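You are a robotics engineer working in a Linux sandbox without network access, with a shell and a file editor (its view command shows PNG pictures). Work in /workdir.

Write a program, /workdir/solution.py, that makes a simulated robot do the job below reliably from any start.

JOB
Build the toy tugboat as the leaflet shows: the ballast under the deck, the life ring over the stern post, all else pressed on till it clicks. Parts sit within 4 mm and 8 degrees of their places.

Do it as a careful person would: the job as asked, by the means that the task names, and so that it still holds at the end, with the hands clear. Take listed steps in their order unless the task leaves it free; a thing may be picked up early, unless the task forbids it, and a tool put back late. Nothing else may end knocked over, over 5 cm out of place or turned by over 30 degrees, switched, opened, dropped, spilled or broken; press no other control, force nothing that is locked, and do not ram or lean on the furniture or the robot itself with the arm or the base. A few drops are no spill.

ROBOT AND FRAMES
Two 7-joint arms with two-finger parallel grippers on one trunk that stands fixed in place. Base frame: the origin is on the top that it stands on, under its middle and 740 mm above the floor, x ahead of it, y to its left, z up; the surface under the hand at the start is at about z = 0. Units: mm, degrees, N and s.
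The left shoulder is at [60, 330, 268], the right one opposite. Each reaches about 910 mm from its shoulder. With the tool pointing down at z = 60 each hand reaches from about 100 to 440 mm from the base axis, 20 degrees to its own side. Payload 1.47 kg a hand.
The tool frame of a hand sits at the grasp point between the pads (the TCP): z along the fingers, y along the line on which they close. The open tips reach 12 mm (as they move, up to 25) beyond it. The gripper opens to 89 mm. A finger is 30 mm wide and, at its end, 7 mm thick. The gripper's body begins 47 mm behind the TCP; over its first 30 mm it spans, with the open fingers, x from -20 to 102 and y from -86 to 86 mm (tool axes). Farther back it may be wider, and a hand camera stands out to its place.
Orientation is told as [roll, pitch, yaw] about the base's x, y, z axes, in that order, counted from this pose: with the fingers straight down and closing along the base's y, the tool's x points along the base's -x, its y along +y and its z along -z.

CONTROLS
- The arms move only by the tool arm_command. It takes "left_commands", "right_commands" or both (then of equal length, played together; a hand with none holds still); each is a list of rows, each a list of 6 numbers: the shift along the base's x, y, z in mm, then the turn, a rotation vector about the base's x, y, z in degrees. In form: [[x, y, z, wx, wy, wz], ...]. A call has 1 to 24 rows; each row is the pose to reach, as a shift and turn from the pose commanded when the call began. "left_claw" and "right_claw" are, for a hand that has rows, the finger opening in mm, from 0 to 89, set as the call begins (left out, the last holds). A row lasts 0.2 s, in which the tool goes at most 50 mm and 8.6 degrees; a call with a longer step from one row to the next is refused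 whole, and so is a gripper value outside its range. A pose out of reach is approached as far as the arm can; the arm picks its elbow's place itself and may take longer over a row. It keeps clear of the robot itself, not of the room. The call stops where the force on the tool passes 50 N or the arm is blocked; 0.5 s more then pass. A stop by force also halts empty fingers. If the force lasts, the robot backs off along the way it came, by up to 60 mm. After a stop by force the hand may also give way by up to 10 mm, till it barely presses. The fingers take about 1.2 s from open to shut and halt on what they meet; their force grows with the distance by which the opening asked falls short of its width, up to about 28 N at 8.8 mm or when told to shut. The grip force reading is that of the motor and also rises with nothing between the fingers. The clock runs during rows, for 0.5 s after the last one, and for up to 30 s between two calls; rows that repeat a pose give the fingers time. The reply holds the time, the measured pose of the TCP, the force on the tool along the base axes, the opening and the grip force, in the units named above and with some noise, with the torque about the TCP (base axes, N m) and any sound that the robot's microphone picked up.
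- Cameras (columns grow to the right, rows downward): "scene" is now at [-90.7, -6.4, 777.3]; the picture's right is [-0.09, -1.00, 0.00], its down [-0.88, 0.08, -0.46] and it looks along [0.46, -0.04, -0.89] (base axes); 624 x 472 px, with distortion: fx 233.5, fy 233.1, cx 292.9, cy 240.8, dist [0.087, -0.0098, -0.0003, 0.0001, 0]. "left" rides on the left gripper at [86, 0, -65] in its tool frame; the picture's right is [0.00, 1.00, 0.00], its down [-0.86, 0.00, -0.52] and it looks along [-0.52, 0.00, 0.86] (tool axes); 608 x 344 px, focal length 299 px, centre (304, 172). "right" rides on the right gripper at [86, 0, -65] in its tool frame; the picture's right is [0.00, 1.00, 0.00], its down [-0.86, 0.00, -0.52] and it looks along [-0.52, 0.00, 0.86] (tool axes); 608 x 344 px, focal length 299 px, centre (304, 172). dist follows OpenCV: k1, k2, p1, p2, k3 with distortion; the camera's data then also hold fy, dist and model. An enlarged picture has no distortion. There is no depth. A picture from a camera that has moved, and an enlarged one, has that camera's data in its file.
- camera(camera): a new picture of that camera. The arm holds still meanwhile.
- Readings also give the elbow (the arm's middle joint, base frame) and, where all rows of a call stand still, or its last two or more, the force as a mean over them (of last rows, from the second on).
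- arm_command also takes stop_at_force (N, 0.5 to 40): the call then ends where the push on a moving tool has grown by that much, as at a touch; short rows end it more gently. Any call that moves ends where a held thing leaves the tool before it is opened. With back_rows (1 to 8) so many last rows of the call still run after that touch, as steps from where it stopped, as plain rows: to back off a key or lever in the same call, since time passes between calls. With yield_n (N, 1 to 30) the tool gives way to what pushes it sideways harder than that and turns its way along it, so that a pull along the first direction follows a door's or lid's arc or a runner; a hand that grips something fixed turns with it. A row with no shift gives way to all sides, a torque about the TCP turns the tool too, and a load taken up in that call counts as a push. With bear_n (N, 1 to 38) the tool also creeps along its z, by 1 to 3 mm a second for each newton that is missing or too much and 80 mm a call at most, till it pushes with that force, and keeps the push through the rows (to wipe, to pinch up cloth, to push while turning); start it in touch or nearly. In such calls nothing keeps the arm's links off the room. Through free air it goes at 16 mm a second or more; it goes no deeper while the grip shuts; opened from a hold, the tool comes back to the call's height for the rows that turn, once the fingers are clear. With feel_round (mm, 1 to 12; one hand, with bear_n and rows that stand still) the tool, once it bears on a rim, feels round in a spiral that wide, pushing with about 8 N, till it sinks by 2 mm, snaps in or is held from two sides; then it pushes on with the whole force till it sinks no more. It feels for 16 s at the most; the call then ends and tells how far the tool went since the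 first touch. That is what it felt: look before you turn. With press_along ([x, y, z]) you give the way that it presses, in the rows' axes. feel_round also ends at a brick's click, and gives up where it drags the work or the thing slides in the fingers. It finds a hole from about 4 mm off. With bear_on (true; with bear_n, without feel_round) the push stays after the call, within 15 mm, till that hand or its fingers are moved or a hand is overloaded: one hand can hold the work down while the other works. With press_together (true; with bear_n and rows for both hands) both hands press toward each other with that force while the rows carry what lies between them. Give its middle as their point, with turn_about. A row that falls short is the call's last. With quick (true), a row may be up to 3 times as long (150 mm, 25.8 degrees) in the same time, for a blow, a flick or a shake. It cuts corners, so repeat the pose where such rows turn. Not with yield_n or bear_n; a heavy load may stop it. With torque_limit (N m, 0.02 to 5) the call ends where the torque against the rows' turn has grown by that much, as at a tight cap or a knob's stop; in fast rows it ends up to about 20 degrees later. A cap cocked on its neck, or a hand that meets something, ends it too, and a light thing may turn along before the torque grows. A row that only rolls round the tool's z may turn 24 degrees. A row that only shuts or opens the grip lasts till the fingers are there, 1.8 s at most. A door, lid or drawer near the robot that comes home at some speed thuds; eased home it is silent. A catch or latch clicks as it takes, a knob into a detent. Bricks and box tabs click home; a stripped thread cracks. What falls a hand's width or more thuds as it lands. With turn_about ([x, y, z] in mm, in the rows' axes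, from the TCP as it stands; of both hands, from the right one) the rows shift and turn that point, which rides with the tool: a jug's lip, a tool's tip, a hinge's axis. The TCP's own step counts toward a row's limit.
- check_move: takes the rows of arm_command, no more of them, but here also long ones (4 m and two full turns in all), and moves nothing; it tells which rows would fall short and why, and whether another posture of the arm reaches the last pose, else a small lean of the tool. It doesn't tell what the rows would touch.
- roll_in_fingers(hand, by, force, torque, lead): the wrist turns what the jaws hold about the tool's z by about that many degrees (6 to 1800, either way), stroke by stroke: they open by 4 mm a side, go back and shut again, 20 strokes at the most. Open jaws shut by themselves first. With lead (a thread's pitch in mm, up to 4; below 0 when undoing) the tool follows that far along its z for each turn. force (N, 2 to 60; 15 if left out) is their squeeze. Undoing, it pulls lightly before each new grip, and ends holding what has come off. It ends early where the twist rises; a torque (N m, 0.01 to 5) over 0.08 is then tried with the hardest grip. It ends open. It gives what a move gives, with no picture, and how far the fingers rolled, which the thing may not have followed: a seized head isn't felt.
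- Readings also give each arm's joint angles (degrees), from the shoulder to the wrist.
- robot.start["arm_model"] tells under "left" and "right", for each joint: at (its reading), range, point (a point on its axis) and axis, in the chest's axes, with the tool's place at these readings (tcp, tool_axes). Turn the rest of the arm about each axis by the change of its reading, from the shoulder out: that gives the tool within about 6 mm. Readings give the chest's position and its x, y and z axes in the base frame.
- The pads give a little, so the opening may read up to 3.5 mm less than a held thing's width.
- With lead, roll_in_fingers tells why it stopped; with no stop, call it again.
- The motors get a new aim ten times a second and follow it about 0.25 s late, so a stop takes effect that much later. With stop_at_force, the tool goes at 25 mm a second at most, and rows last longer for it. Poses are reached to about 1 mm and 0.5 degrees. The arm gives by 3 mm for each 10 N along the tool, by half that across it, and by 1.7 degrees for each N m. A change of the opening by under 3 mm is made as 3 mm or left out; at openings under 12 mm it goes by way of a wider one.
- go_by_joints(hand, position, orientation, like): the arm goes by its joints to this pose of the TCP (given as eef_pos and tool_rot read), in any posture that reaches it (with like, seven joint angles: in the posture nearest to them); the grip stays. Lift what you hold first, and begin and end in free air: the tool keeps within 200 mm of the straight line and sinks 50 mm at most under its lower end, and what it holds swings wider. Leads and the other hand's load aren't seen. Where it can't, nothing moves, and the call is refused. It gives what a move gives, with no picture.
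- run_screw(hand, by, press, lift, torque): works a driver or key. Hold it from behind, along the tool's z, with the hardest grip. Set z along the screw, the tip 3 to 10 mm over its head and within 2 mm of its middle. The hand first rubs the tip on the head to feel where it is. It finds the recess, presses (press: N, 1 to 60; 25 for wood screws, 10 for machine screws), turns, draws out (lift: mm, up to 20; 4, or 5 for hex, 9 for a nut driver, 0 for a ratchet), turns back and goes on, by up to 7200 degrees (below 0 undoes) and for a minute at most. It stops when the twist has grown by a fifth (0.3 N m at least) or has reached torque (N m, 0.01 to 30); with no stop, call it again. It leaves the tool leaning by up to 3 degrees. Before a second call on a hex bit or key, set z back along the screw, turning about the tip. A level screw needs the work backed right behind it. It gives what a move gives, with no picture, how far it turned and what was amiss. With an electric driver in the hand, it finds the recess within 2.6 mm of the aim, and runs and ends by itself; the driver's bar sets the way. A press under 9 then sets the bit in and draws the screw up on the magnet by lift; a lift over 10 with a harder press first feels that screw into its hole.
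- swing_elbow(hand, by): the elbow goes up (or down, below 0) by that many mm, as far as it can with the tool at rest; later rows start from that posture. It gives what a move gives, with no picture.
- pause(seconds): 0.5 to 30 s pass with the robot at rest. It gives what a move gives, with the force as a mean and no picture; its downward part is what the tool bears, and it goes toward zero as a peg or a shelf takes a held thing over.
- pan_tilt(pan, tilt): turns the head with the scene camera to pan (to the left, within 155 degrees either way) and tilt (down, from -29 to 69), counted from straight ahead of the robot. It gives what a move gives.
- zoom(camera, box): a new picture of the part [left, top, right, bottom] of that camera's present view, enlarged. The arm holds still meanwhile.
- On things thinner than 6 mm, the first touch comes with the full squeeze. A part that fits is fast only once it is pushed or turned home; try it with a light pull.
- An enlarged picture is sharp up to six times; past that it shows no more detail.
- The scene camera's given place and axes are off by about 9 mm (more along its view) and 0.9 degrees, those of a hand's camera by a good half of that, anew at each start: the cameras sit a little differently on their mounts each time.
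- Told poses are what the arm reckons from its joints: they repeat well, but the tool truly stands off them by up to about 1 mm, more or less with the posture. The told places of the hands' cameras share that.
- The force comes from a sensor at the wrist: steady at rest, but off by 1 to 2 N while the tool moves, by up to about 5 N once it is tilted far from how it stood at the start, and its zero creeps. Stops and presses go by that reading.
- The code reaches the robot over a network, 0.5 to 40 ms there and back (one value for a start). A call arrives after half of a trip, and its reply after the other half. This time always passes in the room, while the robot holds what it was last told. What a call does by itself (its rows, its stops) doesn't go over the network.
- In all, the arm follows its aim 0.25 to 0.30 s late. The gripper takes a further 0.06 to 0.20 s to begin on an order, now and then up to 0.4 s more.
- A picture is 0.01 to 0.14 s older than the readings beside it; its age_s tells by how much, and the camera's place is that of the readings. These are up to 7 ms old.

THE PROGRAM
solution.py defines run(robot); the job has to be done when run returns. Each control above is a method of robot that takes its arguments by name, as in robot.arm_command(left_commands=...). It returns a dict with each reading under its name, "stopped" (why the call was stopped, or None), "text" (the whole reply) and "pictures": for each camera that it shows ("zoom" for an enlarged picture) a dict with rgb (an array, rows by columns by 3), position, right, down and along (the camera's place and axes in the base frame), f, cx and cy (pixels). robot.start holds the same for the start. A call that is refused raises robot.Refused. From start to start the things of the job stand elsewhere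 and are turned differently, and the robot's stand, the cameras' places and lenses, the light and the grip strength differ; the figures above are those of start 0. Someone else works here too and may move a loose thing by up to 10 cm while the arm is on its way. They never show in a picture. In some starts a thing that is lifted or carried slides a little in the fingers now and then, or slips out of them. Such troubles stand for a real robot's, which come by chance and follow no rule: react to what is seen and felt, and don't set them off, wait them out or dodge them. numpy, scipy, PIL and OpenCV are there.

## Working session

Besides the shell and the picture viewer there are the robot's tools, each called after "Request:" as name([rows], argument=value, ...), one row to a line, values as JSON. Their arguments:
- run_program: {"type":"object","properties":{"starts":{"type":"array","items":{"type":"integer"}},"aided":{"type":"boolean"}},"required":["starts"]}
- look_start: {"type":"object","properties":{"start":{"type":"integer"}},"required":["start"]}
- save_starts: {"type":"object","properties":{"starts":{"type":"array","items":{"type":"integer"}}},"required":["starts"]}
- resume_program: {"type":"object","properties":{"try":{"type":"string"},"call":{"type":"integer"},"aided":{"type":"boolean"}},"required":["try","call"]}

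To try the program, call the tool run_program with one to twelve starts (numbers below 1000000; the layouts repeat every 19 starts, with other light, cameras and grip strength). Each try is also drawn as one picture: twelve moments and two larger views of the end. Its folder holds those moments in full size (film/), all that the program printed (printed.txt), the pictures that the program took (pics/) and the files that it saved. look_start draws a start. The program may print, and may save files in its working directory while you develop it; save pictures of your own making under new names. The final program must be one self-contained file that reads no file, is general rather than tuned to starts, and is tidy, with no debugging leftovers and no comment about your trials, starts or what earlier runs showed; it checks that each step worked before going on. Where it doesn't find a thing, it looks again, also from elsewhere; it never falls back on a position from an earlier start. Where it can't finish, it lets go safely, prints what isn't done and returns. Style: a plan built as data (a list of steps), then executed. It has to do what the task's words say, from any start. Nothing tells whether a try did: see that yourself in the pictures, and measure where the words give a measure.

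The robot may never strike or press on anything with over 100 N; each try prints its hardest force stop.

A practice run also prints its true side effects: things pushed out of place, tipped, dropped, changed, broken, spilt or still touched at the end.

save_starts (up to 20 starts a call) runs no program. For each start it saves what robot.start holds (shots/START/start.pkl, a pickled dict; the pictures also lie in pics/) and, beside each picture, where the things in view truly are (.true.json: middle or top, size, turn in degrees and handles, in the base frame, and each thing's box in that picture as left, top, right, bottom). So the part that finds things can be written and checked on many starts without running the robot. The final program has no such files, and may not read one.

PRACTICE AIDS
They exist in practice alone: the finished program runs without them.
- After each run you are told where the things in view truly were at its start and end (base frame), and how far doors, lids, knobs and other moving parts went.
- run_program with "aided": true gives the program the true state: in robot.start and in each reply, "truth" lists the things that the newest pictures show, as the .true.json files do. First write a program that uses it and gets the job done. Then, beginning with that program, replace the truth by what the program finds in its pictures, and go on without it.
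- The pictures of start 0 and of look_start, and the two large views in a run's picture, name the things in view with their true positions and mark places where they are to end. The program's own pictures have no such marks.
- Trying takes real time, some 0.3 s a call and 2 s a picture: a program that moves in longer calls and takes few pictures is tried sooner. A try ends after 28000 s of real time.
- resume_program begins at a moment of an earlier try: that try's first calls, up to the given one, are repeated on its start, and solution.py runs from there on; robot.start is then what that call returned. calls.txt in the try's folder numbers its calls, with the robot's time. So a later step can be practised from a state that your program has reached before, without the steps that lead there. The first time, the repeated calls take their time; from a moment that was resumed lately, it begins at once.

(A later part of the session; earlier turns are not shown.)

```bash
cd /workdir && ls -la . src dev && cat build.sh && wc -l src/*.py && cat src/60_job.py
```

```text
.:
total 132
drwxr-xr-x  9 agent agent  4096 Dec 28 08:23 .
drwxr-xr-x 22 root  root   4096 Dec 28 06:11 ..
-rwxr-xr-x  1 agent agent   219 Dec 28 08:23 build.sh
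drwxr-xr-x  2 agent agent  4096 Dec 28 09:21 dev
-rw-r--r--  1 agent agent   781 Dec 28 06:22 mont.py
drwxr-xr-x  5 agent agent  4096 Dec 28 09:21 old
drwxr-xr-x  2 agent agent  4096 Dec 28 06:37 pics
drwxr-xr-x 36 agent agent  4096 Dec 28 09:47 runs
drwxr-xr-x 21 agent agent  4096 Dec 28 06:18 shots
-rw-r--r--  1 agent agent   632 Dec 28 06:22 show.py
-rw-r--r--  1 agent agent 82822 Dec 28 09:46 solution.py
drwxr-xr-x  2 agent agent  4096 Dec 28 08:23 src
drwxr-xr-x  3 agent agent  4096 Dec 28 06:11 start0

dev:
total 196
drwxr-xr-x 2 agent agent 4096 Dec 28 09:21 .
drwxr-xr-x 9 agent agent 4096 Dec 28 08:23 ..
-rw-r--r-- 1 agent agent  984 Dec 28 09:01 a1.py
-rw-r--r-- 1 agent agent  882 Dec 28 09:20 a2.py
-rw-r--r-- 1 agent agent 2157 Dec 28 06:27 base.py
-rw-r--r-- 1 agent agent 1606 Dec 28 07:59 c1.py
-rw-r--r-- 1 agent agent  949 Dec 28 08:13 c2.py
-rw-r--r-- 1 agent agent  622 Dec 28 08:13 c3.py
-rw-r--r-- 1 agent agent  599 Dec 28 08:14 c4.py
-rw-r--r-- 1 agent agent 1347 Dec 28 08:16 dbg.py
-rw-r--r-- 1 agent agent 5579 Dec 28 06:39 dims.pkl
-rw-r--r-- 1 agent agent 8639 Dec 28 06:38 dims.py
-rw-r--r-- 1 agent agent 2717 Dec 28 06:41 dims2.pkl
-rw-r--r-- 1 agent agent 1434 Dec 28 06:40 dims2.py
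-rw-r--r-- 1 agent agent  918 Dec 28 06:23 e1.py
-rw-r--r-- 1 agent agent 1583 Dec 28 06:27 e2.py
-rw-r--r-- 1 agent agent 6176 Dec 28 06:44 e3.py
-rw-r--r-- 1 agent agent 5678 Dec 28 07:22 e4.py
-rw-r--r-- 1 agent agent 6571 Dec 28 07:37 e5.py
-rw-r--r-- 1 agent agent 2677 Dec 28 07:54 e6.py
-rw-r--r-- 1 agent agent  936 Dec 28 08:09 e7.py
-rw-r--r-- 1 agent agent 3087 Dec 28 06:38 geo.py
-rw-r--r-- 1 agent agent 1661 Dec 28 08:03 h1.py
-rw-r--r-- 1 agent agent 1085 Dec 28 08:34 h2.py
-rw-r--r-- 1 agent agent 2181 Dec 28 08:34 h3.py
-rw-r--r-- 1 agent agent 4477 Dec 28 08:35 hooks.py
-rw-r--r-- 1 agent agent 1673 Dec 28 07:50 layouts.py
-rw-r--r-- 1 agent agent 1137 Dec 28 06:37 m1.py
-rw-r--r-- 1 agent agent  920 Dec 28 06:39 m2.py
-rw-r--r-- 1 agent agent 1452 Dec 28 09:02 mkexp.py
-rw-r--r-- 1 agent agent  957 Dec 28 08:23 off.py
-rw-r--r-- 1 agent agent 1373 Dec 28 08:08 s1.py
-rw-r--r-- 1 agent agent  784 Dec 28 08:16 s2.py
-rw-r--r-- 1 agent agent  875 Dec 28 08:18 s3.py
-rw-r--r-- 1 agent agent 1242 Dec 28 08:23 s4.py
-rw-r--r-- 1 agent agent  235 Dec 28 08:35 sub.py
-rw-r--r-- 1 agent agent  698 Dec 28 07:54 t_arm.py
-rwxr-xr-x 1 agent agent  386 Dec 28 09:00 tr.sh
-rw-r--r-- 1 agent agent 2144 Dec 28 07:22 truth1.py
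-rw-r--r-- 1 agent agent  353 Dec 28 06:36 viewlog.py
-rw-r--r-- 1 agent agent 1501 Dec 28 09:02 x1.py
-rw-r--r-- 1 agent agent 1996 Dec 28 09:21 x2.py

src:
total 100
drwxr-xr-x 2 agent agent  4096 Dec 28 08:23 .
drwxr-xr-x 9 agent agent  4096 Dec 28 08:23 ..
-rw-r--r-- 1 agent agent  5905 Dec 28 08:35 10_geometry.py
-rw-r--r-- 1 agent agent  4901 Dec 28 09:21 20_toy.py
-rw-r--r-- 1 agent agent 11537 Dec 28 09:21 30_vision.py
-rw-r--r-- 1 agent agent  4933 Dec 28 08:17 34_colours.py
-rw-r--r-- 1 agent agent  2718 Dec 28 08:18 36_relief.py
-rw-r--r-- 1 agent agent  3993 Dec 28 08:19 38_arm.py
-rw-r--r-- 1 agent agent  5894 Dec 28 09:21 40_hand.py
-rw-r--r-- 1 agent agent  8322 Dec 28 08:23 42_planning.py
-rw-r--r-- 1 agent agent  4412 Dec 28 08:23 50_table.py
-rw-r--r-- 1 agent agent 19613 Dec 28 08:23 60_job.py
#!/bin/sh
# usage: build.sh [dev]
cd /workdir
if [ "$1" = dev ]; then cat src/[1-6]*.py dev/dbg.py dev/hooks.py > solution.py; else cat src/[1-6]*.py > solution.py; fi
python3 -c "import solution" && rm -rf __pycache__
  165 src/10_geometry.py
   90 src/20_toy.py
  213 src/30_vision.py
   91 src/34_colours.py
   56 src/36_relief.py
   71 src/38_arm.py
  128 src/40_hand.py
  148 src/42_planning.py
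   87 src/50_table.py
  418 src/60_job.py
 1467 total

# ---------------------------------------------------------------- the job

PARKED = (380, 80, 350, 0, 0, 0)
LOOKOUTS = [(radius, bearing, 400, 0, -25, 0) for radius, bearing in ((270, 30), (470, -5), (330, -55), (250, -15))]


class Setback(Exception):
    """Something didn't go as planned. The step is taken up anew."""


@dataclass
class Load:
    """A part in a hand; `held` is its pose in the tool's frame."""
    hand: Hand
    part: Thing
    width: float
    held: np.ndarray
    misses: int = 0

    @property
    def points(self):
        return carry(self.held, self.part.points)


class Job:
    def __init__(self, robot):
        readings = dict(robot.start)
        self.hands = [Hand(robot, readings, side) for side in ("left", "right")]
        self.table, self.load, self.sights, self.hints = Table(), None, [], {}

    # ------------------------------------------------------------ getting about

    def stance(self, hand, stance):
        """A stance of the left arm as a pose of either hand."""
        return hand.arm.poses(np.multiply(stance, [1, np.sign(hand.arm.foot[1]), 1, 1, 1, 1]))

    def is_parked(self, hand):
        return distance(hand.pose, self.stance(hand, PARKED)) < 30

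    def park(self, hand):
        if not self.is_parked(hand):
            self.travel(hand, self.stance(hand, PARKED), alone=False)

    def make_way(self, hand):
        for other in self.hands:
            if other is not hand:
                self.park(other)

    def outline(self, hand, gap=None, load=None):
        """The points of a hand and of what it holds, which may slide a little."""
        gap = min(round(hand.gap if gap is None else gap), 79)
        if load is None:
            load = self.load.points if self.load and self.load.hand is hand else np.zeros((0, 3))
        return np.vstack([finger_points(gap, 1.0)[::5], body_points(gap), load, load + [0, 0, 6]])

    def find_way(self, hand, legs, relief):
        """A way for the first of some legs, if the arm can go them all.

        A leg is the pose at its end, the pose to which the tool sinks from there, and the hand's points."""
        start, marks, ways = hand.pose, [], []
        for end, goal, points in legs:
            found = routes(hand.arm, start, end, points, relief, self.table.top())[:3]
            way = next((way for way in found if hand.can([*marks, *way[::25], goal])), None)
            if way is None:
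                return None
            start, marks, ways = goal, [*marks, *way[::25], goal], [*ways, way]
        return ways[0]

    def go(self, hand, way, end, claw=None):
        """Rises to a way, follows it and sinks to its end."""
        arrived = distance(hand.pose, way[0]) < 3 or not hand.move(way[0], pace=25)["stopped"]
        arrived = arrived and hand.follow(way, claw)
        arrived = arrived and (distance(hand.pose, end) < 3 or not hand.move(end, pace=25)["stopped"])
        self.check_load()
        if not arrived or distance(hand.pose, end) > 6:
            raise Setback(f"the {hand.side} hand fell short of its aim")

    def travel(self, hand, end, alone=True):
        if alone:
            self.make_way(hand)
        way = self.find_way(hand, [(end, end, self.outline(hand))], self.table.relief())
        if way is None:
            raise Setback(f"the {hand.side} hand has no free way")
        self.go(hand, way, end)

    def visit(self, hand, poses, costs):
        """Goes to the best of some poses that the hand can get to."""
        self.make_way(hand)
        relief = self.table.relief()
        costs = costs + strain(hand.arm, poses, min(round(hand.gap), 79), relief)
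        for pose in poses[np.argsort(costs)[:min(10, np.isfinite(costs).sum())]]:
            way = self.find_way(hand, [(pose, pose, self.outline(hand))], relief)
            if way is not None:
                return self.go(hand, way, pose)
        raise Setback(f"the {hand.side} hand can't get to where it has to")

    def look_at(self, hand, point, reach, twist=0, tilts=(-30, -15, 0)):
        poses = vantages(hand.arm, point, reach, tilts)
        self.visit(hand, poses, np.abs(hand.arm.stances(poses)[:, 3] - twist) / 20)

    def hand_for(self, point):
        if self.load:
            return self.load.hand
        return min(self.hands, key=lambda hand: abs(np.linalg.norm((point - hand.arm.foot)[:2]) - 330)
                   + 150 * self.is_parked(hand))

    # ------------------------------------------------------------ finding things

    def survey(self):
        """Looks over the whole table."""
        sights = []
        for hand in [self.load.hand] if self.load else sorted(self.hands, key=self.is_parked):
            for stance in LOOKOUTS:
                self.travel(hand, self.stance(hand, stance))
                sights.append(Sight(hand.look()))
        if not self.load:
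            self.sights, self.table.unknown = sights, carve(sights)
        self.table.notice(sights, self.load and self.load.part)

    def search(self, thing):
        """Makes sure that a thing's place is known: looks where it last was, then everywhere."""
        if thing not in self.table.places and thing in self.hints:
            hand = self.hand_for(self.hints[thing])
            self.look_at(hand, self.hints.pop(thing), 380, tilts=(-30, -15))
            self.table.notice([Sight(hand.look())], self.load and self.load.part)
        if thing not in self.table.places:
            self.survey()
        if thing not in self.table.places:
            raise Setback(f"the {thing.name} is nowhere to be seen")

    def lose(self, thing, why):
        self.hints[thing] = self.table.places.pop(thing)[:3, 3] * [1, 1, 0]
        raise Setback(why)

    def hidden_by(self, hand, thing):
        """The shapes that may hide a thing from a hand's camera."""
        load = self.load
        return self.table.around(thing) + ([(load.part.shape, hand.pose @ load.held)] if load else [])

    def locate(self, hand, thing):
        """Measures a loose thing closely from where the hand is, however it lies."""
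        table, known = self.table, self.table.places[thing]
        sight = Sight(hand.look())
        guesses = []
        for _, pose in sight.sightings(thing, table.floors(thing)):
            if len(guesses) < 5 and all(angle_between(pose, other) > 35 for other in guesses):
                guesses.append(pose)
        view = hand.look(carry(guesses[0] if guesses else known, thing.points), 12)
        others = self.hidden_by(hand, thing)
        pose, share = max((measure(view, thing, guess, others) for guess in (known, *guesses)), key=lambda f: f[1])
        if share < 0.6:
            self.lose(thing, f"the {thing.name} isn't where it was")
        table.places[thing] = min((pose @ level(0, 0, 0, yaw) for yaw in thing.same_at),
                                  key=lambda turned_pose: angle_between(turned_pose, known))
        if thing is not HULL:
            table.notice([sight], thing)

    def track_hull(self, hand):
        """Measures the hull anew. Gives the picture."""
        hull = self.table.places[HULL]
        hull = level(*hull[:2, 3], 0, yaw_of(hull))
        view = hand.look(np.vstack([carry(pose, thing.points) for thing, pose in self.table.boat()]), 10)
        pose, share = measure(view, HULL, hull, self.hidden_by(hand, HULL))
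        if share < 0.75:
            self.lose(HULL, "the hull isn't where it was")
        self.table.places[HULL] = pose
        return view

    def calibrate(self, side):
        """Finds how a hand's camera sits on its mount, from the hull as seen from three sides."""
        hand = next(hand for hand in self.hands if hand.side == side)
        self.search(HULL)
        hull, views = self.table.places[HULL], []
        for twist in (0, -100, 100):
            self.look_at(hand, carry(hull, HULL.middle), 230, twist, tilts=(0,))
            views.append(hand.look(carry(hull, HULL.points), 25))
        hand.mount = np.eye(4)
        pose, share = fit(views, HULL.shape, level(*hull[:2, 3], 0, yaw_of(hull)), [8, 8, 0.3, 0.1, 0.1, 5],
                          reaches=(16, 12, 8, 5, 3, 2, 1.2, 0.8, 0.6), mount=[4, 4, 4, 0.6, 0.6, 0.6])
        if share < 0.8:
            hand.mount = np.eye(4)
            self.lose(HULL, "the hull didn't show alike from all sides")
        self.table.places[HULL] = level(*pose[:3, 3], yaw_of(pose))

    def chart(self):
        """Reads the survey's pictures again, now that the cameras are known."""
        self.table.unknown, self.table.places = carve(self.sights), {HULL: self.table.places[HULL]}
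        self.table.notice(self.sights, HULL)

    # ------------------------------------------------------------ taking and putting

    def check_load(self):
        load = self.load
        if load and load.hand.gap < load.width - 4:
            self.load, self.hints[load.part] = None, load.hand.pose[:3, 3] * [1, 1, 0]
            load.hand.grip(89)
            load.hand.call("pause", seconds=1.5)
            raise Setback(f"the {load.part.name} slipped out of the fingers")

    def goal_sets(self, part, near, mount=True):
        """Where a part is to go: its seat; failing that, a free spot from which it can be taken better."""
        if mount:
            yield self.table.seats(part)
        spots = self.table.spots(part, near, [hand.arm.foot for hand in self.hands])
        upright = [level(0, 0, 0, yaw) for yaw in range(0, 360, 30)]
        for poses in (upright, [pose for pose in part.lyings if 45 < lean_of(pose) < 135][::2]):
            if spots and poses:
                yield [shifted(pose, (*spot, 0)) for spot in spots for pose in poses]

    def above(self, part, goal):
        """A part's pose over a goal, clear of the boat."""
        lowest = carry(goal, part.points)[:, 2].min()
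        return raised(goal, max(self.table.top() + 6 - lowest, part.entry + 22))

    def choose_grasp(self, part):
        """The hand and grasp that suit a part's place and its goal best, with the way there."""
        place, grasps, relief = self.table.places[part], grasps_of(part), self.table.relief(part)
        costs = {hand: grasp_strains(hand.arm, grasps, place, relief) + [grasp.cost for grasp in grasps]
                 + 0.7 * self.is_parked(hand) for hand in self.hands}
        for goals in self.goal_sets(part, place[:3, 3]):
            options = [(*option, hand) for hand in self.hands
                       for option in transfers(hand.arm, grasps, costs[hand], goals, relief)]
            refused = []
            for _, grasp, goal, hand in sorted(options, key=lambda option: option[0]):
                take, put = place @ grasp.tool, goal @ grasp.tool
                if len(refused) > 15 or any(hand is other and angle_between(take, a) < 16 and distance(put, b) < 50
                                            and angle_between(put, b) < 31 for other, a, b in refused):
                    continue
                self.make_way(hand)
                carried = self.outline(hand, grasp.width, carry(inverse(grasp.tool), part.points))
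                way = self.find_way(hand, [(raised(take, 60), take, self.outline(hand, grasp.width)),
                                           (self.above(part, goal) @ grasp.tool, put, carried)], relief)
                if way is not None:
                    return hand, grasp, way
                refused.append((hand, take, put))
        self.lose(part, f"no hand can take the {part.name} where it lies")

    def fetch(self, part):
        table = self.table
        self.search(part)
        hand, grasp, way = self.choose_grasp(part)
        planned = table.places[part] @ grasp.tool
        self.go(hand, way, raised(planned, 60), grasp.width + OPEN_BY)
        self.locate(hand, part)
        place = table.places[part]
        take = place @ grasp.tool
        if (distance(take, planned) > 15 or angle_between(take, planned) > 20
                or np.isinf(grasp_strains(hand.arm, [grasp], place, table.relief(part))[0])):
            raise Setback(f"the {part.name} needs another grasp")
        hand.move(raised(take, 45), pace=15)
        if hand.move(take, stop_at_force=5)["stopped"] and distance(hand.pose, take) > 2:
            hand.move(raised(hand.pose, 50), pace=20)
            raise Setback(f"the fingers met something beside the {part.name}")
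        hand.grip(0)
        view = hand.look(carry(place, part.points), 6)
        pose, share = measure(view, part, place, table.around(part), 2.0)
        if abs(hand.gap - grasp.width) > 1.6:
            self.let_go(hand, grasp.width + OPEN_BY)
            raise Setback(f"the fingers didn't close on the {part.name} as they should")
        self.load = Load(hand, part, grasp.width, inverse(view.tool) @ (pose if share > 0.5 else place))
        del table.places[part]

    def let_go(self, hand, opening):
        hand.grip(opening)
        self.load = None
        hand.move(raised(hand.pose, max(50, self.table.top() + 25 - hand.pose[2, 3])), pace=20)

    def deliver(self, mount=True):
        """Takes the load to its seat or, failing that, to a free spot."""
        load = self.load
        hand, part, relief = load.hand, load.part, self.table.relief()
        grasp = Grasp(inverse(load.held), load.width, 0)
        for goals in self.goal_sets(part, hand.pose[:3, 3], mount and load.misses < 3):
            options = sorted(transfers(hand.arm, [grasp], np.zeros(1), goals, relief), key=lambda option: option[0])
            for _, _, goal in options[:8]:
                end = self.above(part, goal) @ grasp.tool
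                way = self.find_way(hand, [(end, goal @ grasp.tool, self.outline(hand, load.width))], relief)
                if way is not None:
                    self.go(hand, way, end)
                    return self.insert(goal) if distance(goal, self.table.seat(part)) < 1 else self.put_down(goal)
        raise Setback(f"there is no way on with the {part.name}")

    def follow_slip(self):
        """Measures where the load now sits in the fingers."""
        load = self.load
        view = load.hand.look(carry(load.hand.pose, load.points), 12)
        pose, share = measure_slip(view, load.part, view.tool @ load.held, self.table.around(load.part))
        if share > 0.6:
            load.held = inverse(view.tool) @ pose
        self.check_load()

    def put_down(self, goal):
        load = self.load
        hand = load.hand
        self.follow_slip()
        hand.move(raised(goal, 15) @ inverse(load.held), pace=15)
        hand.move(raised(goal, -8) @ inverse(load.held), stop_at_force=4)
        self.check_load()
        self.table.places[load.part] = goal
        self.let_go(hand, load.width + OPEN_BY)

    def insert(self, goal):
        """Lowers the load onto its seat and presses it home."""
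        load, table = self.load, self.table
        hand, part = load.hand, load.part
        on_hull = inverse(table.places[HULL]) @ goal
        if part is DECK:
            hand.move(hand.pose @ frame((0, self.free_side(hand), 0)))
        self.track_hull(hand)
        self.follow_slip()
        goal = table.places[HULL] @ on_hull @ inverse(load.held)
        hand.move(raised(goal, hand.pose[2, 3] - goal[2, 3]), pace=25)
        hand.move(raised(goal, part.entry + 8), pace=15)
        clicks, idle = hand.clicks, hand.force[2]
        hand.move(raised(goal, -8), stop_at_force=8)
        self.check_load()
        if hand.pose[2, 3] - goal[2, 3] > 4 and load.misses:
            hand.bear(idle + 8, feel_round=3)
        if hand.pose[2, 3] - goal[2, 3] > 4 and hand.clicks == clicks:
            hand.move(raised(hand.pose, part.entry + 10), pace=15)
            load.misses += 1
            raise Setback(f"the {part.name} didn't go onto its seat")
        if part.clicks:
            self.press(hand, idle, clicks, (20, 28))
        self.let_go(hand, load.width + 7)
        self.hints[part] = goal[:3, 3] * [1, 1, 0]
        self.check_seat(hand, part)
        if part.clicks and hand.clicks == clicks:
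            self.press_from_above(hand, part)
        table.mounted.append(part)

    def free_side(self, hand):
        sides = np.array([hand.pose @ frame((0, side, 0)) for side in (-70, 70)])
        return (-70, 70)[np.argmin(strain(hand.arm, sides, self.load.width, self.table.relief()))]

    def press(self, hand, idle, clicks, forces):
        """Pushes harder and harder till it clicks or the fingers slide, then eases off."""
        height = hand.pose[2, 3]
        for force in forces:
            if hand.clicks > clicks or hand.pose[2, 3] < height - 6:
                break
            hand.bear(idle + force)
        if hand.force[2] > idle + 5:
            hand.bear(idle + 2)

    def press_from_above(self, hand, part):
        """Presses a part home with the tips of the shut fingers."""
        crown = carry(self.table.seat(part), (12, 0, 14) if part is DECK else (0, 0, part.height))
        twist, tilt = grid(np.arange(-150, 151, 15), (-14, -7, 0, 7, 14, 21, 28)).T
        poses = hand.arm.poses(np.c_[np.tile(hand.arm.stances(frame(crown))[:3], (len(twist), 1)), twist, tilt, 0 * tilt])
        tips = np.c_[np.sign(tilt) * (FINGER_WIDTH / 2 - 1), 0 * tilt, 0 * tilt + finger_reach(0)]
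        poses[:, :3, 3] -= (poses[:, :3, :3] @ tips[..., None])[..., 0]
        hand.grip(0)
        costs = strain(hand.arm, poses + frame((0, 0, 1)) - np.eye(4), 0, self.table.relief())
        before = self.table.places[HULL]
        self.visit(hand, poses + frame((0, 0, 45)) - np.eye(4), costs + np.abs(twist - hand.arm.stances(hand.pose)[3]) / 60)
        goal = raised(hand.pose, -45)
        self.track_hull(hand)
        goal = self.table.places[HULL] @ inverse(before) @ goal
        hand.move(raised(goal, 12), pace=15)
        clicks, idle = hand.clicks, hand.force[2]
        hand.move(raised(goal, -4), stop_at_force=5)
        self.press(hand, idle, clicks, (20, 28, 38))
        hand.move(raised(goal, 60), pace=20, claw=60)
        self.check_seat(hand, part)
        if hand.clicks == clicks:
            print(f"The {part.name} made no click.")

    def check_seat(self, hand, part):
        view = self.track_hull(hand)
        seat = self.table.seat(part)
        pose, share = fit([view], part.shape, seat, [0.5, 0.5, 3, 0.5, 0.5, 1], self.table.around(part))
        if share < 0.55 or distance(pose, seat) > 3.5:
            raise Setback(f"the {part.name} isn't on its seat")

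    # ------------------------------------------------------------ the steps

    def clear(self):
        """Takes both hands out of the way."""
        for hand in sorted(self.hands, key=lambda hand: -abs(hand.pose[1, 3])):
            self.park(hand)

    def mount(self, part):
        for _ in range(4):
            self.search(HULL)
            if not self.load:
                self.fetch(part)
            self.deliver()
            if part in self.table.mounted:
                return
        raise Setback(f"the {part.name} can't be taken to its seat")


PLAN = [
    (Job.clear,),
    (Job.survey,),
    (Job.calibrate, "right"),
    (Job.calibrate, "left"),
    (Job.chart,),
    *((Job.mount, part) for part in PARTS),
    (Job.clear,),
]


def run(robot):
    job = Job(robot)
    for action, *arguments in PLAN:
        for _ in range(10):
            try:
                action(job, *arguments)
                break
            except (Setback, robot.Refused) as setback:
                print(f"Setback: {setback}.")
        else:
            print("Not done:", ", ".join(part.name for part in PARTS if part not in job.table.mounted))
            return
    print("The tugboat is built.")
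```

```bash
cd /workdir && cat src/50_table.py src/40_hand.py
```

```text
# ---------------------------------------------------------------- what is known of the table

class Table:
    """Where the trays, the hull and the loose parts are, and which parts are on the boat."""

    def __init__(self):
        self.unknown = np.full(MAP_CELLS, TALLEST, np.float32)
        self.trays, self.places, self.mounted = [], {}, []

    def seat(self, part):
        return self.places[HULL] @ frame(part.seat)

    def seats(self, part):
        return [self.seat(part) @ level(0, 0, 0, yaw) for yaw in part.same_at]

    def boat(self):
        if HULL not in self.places:
            return []
        return [(HULL, self.places[HULL])] + [(part, self.seat(part)) for part in self.mounted]

    def things(self, but=None):
        loose = [(thing, pose) for thing, pose in self.places.items() if thing is not HULL]
        return [(thing, pose) for thing, pose in self.boat() + loose if thing is not but]

    def around(self, thing):
        """The shapes that may hide a thing."""
        return [(other.shape, pose) for other, pose in self.things(thing)]

    def relief(self, but=None):
        return Relief(self.unknown, [(TRAY, pose) for pose in self.trays] + self.things(but))

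    def top(self):
        """The height over which a hand passes the boat and all loose parts, wherever they stand."""
        return 12 + max([HULL.height] + [part.seat[2] + part.height for part in self.mounted])

    def floors(self, thing):
        """A function that tells how high a thing rests at a place."""
        if thing in (HULL, TRAY):
            return lambda place: 0.0
        relief = Relief(0 * self.unknown, [(TRAY, pose) for pose in self.trays] + self.boat())
        spots = grid(range(-8, 9, 4), range(-8, 9, 4))
        return lambda place: float(np.median(relief.under(relief.exact, place[:2] + spots)))

    def notice(self, sights, but=None):
        """Takes note of whatever shows clearly in the pictures and isn't known to be there."""
        for thing in (TRAY, HULL, *PARTS):
            if thing is but or thing in self.mounted:
                continue
            floor = self.floors(thing)
            found = [(*sighting, sight.view) for sight in sights for sighting in sight.sightings(thing, floor)]
            found = [sighting for sighting in sorted(found, key=lambda s: -s[0]) if sighting[0] > 0.8]
            if thing is TRAY:
                self.notice_trays(found)
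            elif found and not self.is_near(thing, found[0][1], 15):
                _, pose, view = found[0]
                self.places[thing] = self.headed(view, thing, pose)[0] if len(thing.same_at) == 1 else pose

    def notice_trays(self, found):
        seen = []
        for _, pose, view in found:
            if all(distance(pose, other) > 150 for other in seen):
                seen.append(measure(view, TRAY, pose, ())[0])
        self.trays = seen + [old for old in self.trays if all(distance(old, new) > 150 for new in seen)]

    def is_near(self, thing, pose, within):
        return (thing in self.places and
                np.linalg.norm(carry(pose, thing.middle) - carry(self.places[thing], thing.middle)) < within)

    def headed(self, view, thing, pose):
        """Measures hull or deck, whichever end is the bow."""
        return max((measure(view, thing, pose @ level(0, 0, 0, yaw), ()) for yaw in (0, 180)), key=lambda f: f[1])

    def spots(self, part, near, feet):
        """A few free places on the table where a part can be put down and taken anew."""
        relief, places = self.relief(part), grid(range(100, 640, 20), range(-560, 570, 20))
        radius = np.abs(part.points[:, :2]).max() + 10
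        around = places[:, None] + np.vstack([circle(radius), circle(radius / 2)])
        reach = np.linalg.norm(places[:, None] - np.array(feet)[:, :2], axis=2)
        costs = (np.linalg.norm(places - near[:2], axis=1) + np.linalg.norm(places - self.places[HULL][:2, 3], axis=1)
                 + 6 * np.maximum(260 - reach.min(1), 0) + 2 * np.maximum(reach.max(1) - 560, 0)
                 + relief.under(relief.wide, places[:, None] + circle(90)).mean(1) * 3)
        chosen = []
        for place in places[np.argsort(costs)][relief.under(relief.wide, around).max(1)[np.argsort(costs)] == 0]:
            if len(chosen) < 4 and all(np.linalg.norm(place - other) > 70 for other in chosen):
                chosen.append(place)
        return chosen

# ---------------------------------------------------------------- moving a hand

class Hand:
    """One arm with its gripper and camera."""

    def __init__(self, robot, readings, side):
        self.robot, self.readings, self.side = robot, readings, side
        self.arm, self.mount, self.clicks = Arm(robot.start, side), np.eye(4), 0
        self.bias_shift, self.bias_turn = np.zeros(3), np.eye(3)
        self.learn_bias(View(robot.start["pictures"][side], self), 1.0)
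        self.aim = self.pose

    def reading(self, name):
        return np.array(self.readings[f"{self.side}_{name}"], float)

    @property
    def gap(self):
        return float(self.reading("finger_gap"))

    @property
    def joints(self):
        return self.reading("joint angles")

    @property
    def force(self):
        return self.reading("force")

    @property
    def pose(self):
        """The TCP, reckoned as the camera's place is."""
        pose = np.eye(4)
        turn = Rotation.from_euler("xyz", self.reading("tool_rot"), degrees=True).as_matrix()
        pose[:3, :3] = self.bias_turn @ turn @ DOWN[:3, :3]
        pose[:3, 3] = self.reading("eef_pos") + self.bias_shift
        return pose

    def learn_bias(self, view, weight):
        off = view.tool @ inverse(self.pose)
        self.bias_shift = self.bias_shift + weight * (view.tool - self.pose)[:3, 3]
        self.bias_turn = frame(turn=weight * turn_of(off))[:3, :3] @ self.bias_turn

    def call(self, control, **arguments):
        reply = getattr(self.robot, control)(**arguments)
        self.readings.update({key: value for key, value in reply.items() if key != "pictures"})
        self.clicks += "snap" in reply["text"]
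        return reply

    def command(self, rows, claw=None, **options):
        options[f"{self.side}_commands"] = np.round(rows, 3).tolist()
        if claw is not None:
            options[f"{self.side}_claw"] = float(claw)
        reply = self.call("arm_command", **options)
        self.aim = self.aim_after(rows[-1])
        miss = self.row_to(self.pose)
        astray = reply["stopped"] or "bear_n" in options or np.linalg.norm(miss) > 2
        self.aim = self.aim_after(miss * (1 if astray else 0.3))
        return reply

    def aim_after(self, row):
        """Rows count from the pose last commanded, which the tool misses a little, anew each time."""
        return frame(self.aim[:3, 3] + row[:3], turn_of(frame(turn=row[3:]) @ self.aim))

    def row_to(self, goal):
        return np.r_[goal[:3, 3] - self.aim[:3, 3], turn_of(goal @ inverse(self.aim))]

    def move(self, goal, pace=40.0, claw=None, **options):
        """Goes straight to a pose at `pace` mm a row. Gives the reply."""
        while True:
            row = self.row_to(goal)
            count = int(max(np.linalg.norm(row[:3]) / pace, np.linalg.norm(row[3:]) / 8.0)) + 1
            reply = self.command([row * (k + 1) / count for k in range(min(count, 24))], claw, **options)
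            if count <= 24 or reply["stopped"] or np.linalg.norm(self.row_to(goal)) > np.linalg.norm(row) - 1:
                return reply

    def rows_through(self, poses):
        """The rows of one call that lead through poses; their turn may pass half a circle."""
        rows = np.array([self.row_to(pose) for pose in poses])
        for before, row in zip(rows, rows[1:]):
            if np.linalg.norm(row[3:] - before[3:]) > 180:
                row[3:] -= 360 * unit(row[3:])
        return rows

    def follow(self, path, claw=None):
        """Goes along finely spaced poses as fast as rows allow. Gives whether it got to the end."""
        while True:
            rows, chosen, last = self.rows_through(path), [], np.zeros(6)
            for k, row in enumerate(rows):
                ahead = rows[min(k + 1, len(rows) - 1)] - last
                if k == len(rows) - 1 or np.linalg.norm(ahead[:3]) > 46 or np.linalg.norm(ahead[3:]) > 8.3:
                    chosen, last = chosen + [k], row
            chosen = chosen[:24]
            reply = self.command(rows[chosen], claw)
            if reply["stopped"] or distance(self.pose, path[chosen[-1]]) > 8:
                return False
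            path = path[chosen[-1] + 1:]
            if not len(path):
                return True

    def can(self, poses):
        rows = np.round(self.rows_through(poses), 3).tolist()
        return "every row is in reach" in self.robot.check_move(**{f"{self.side}_commands": rows})["text"]

    def bear(self, force, **options):
        """Pushes straight down with that reading of the force."""
        return self.command(np.zeros((4, 6)), bear_n=float(np.clip(force, 1, 38)), press_along=[0, 0, -1], **options)

    def grip(self, opening):
        return self.command([np.zeros(6)], opening)

    def look(self, at=None, size=None):
        """A picture; with points `at`, enlarged so that they and `size` mm around them fill it."""
        if at is None:
            view = View(self.call("camera", camera=self.side)["pictures"][self.side], self)
        else:
            lens = self.robot.start["pictures"][self.side]
            whole = np.array(lens["rgb"].shape[1::-1], float)
            local = carry(inverse(self.pose @ CAMERA_MOUNT @ self.mount), np.atleast_2d(at))
            depth = np.maximum(local[:, 2:], 40.0)
            pixels, rim = local[:, :2] / depth * lens["f"] + [lens["cx"], lens["cy"]], size / depth * lens["f"]
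            low, high = np.clip((pixels - rim).min(0), 0, whole), np.clip((pixels + rim).max(0), 0, whole)
            extent = whole * np.clip(((high - low) / whole).max(), 0.2, 0.98)
            corner = np.clip((low + high - extent) / 2, 0, whole - extent)
            reply = self.call("zoom", camera=self.side, box=np.r_[corner, corner + extent].round(2).tolist())
            view = View(reply["pictures"]["zoom"], self)
        self.learn_bias(view, 0.3)
        return view
```

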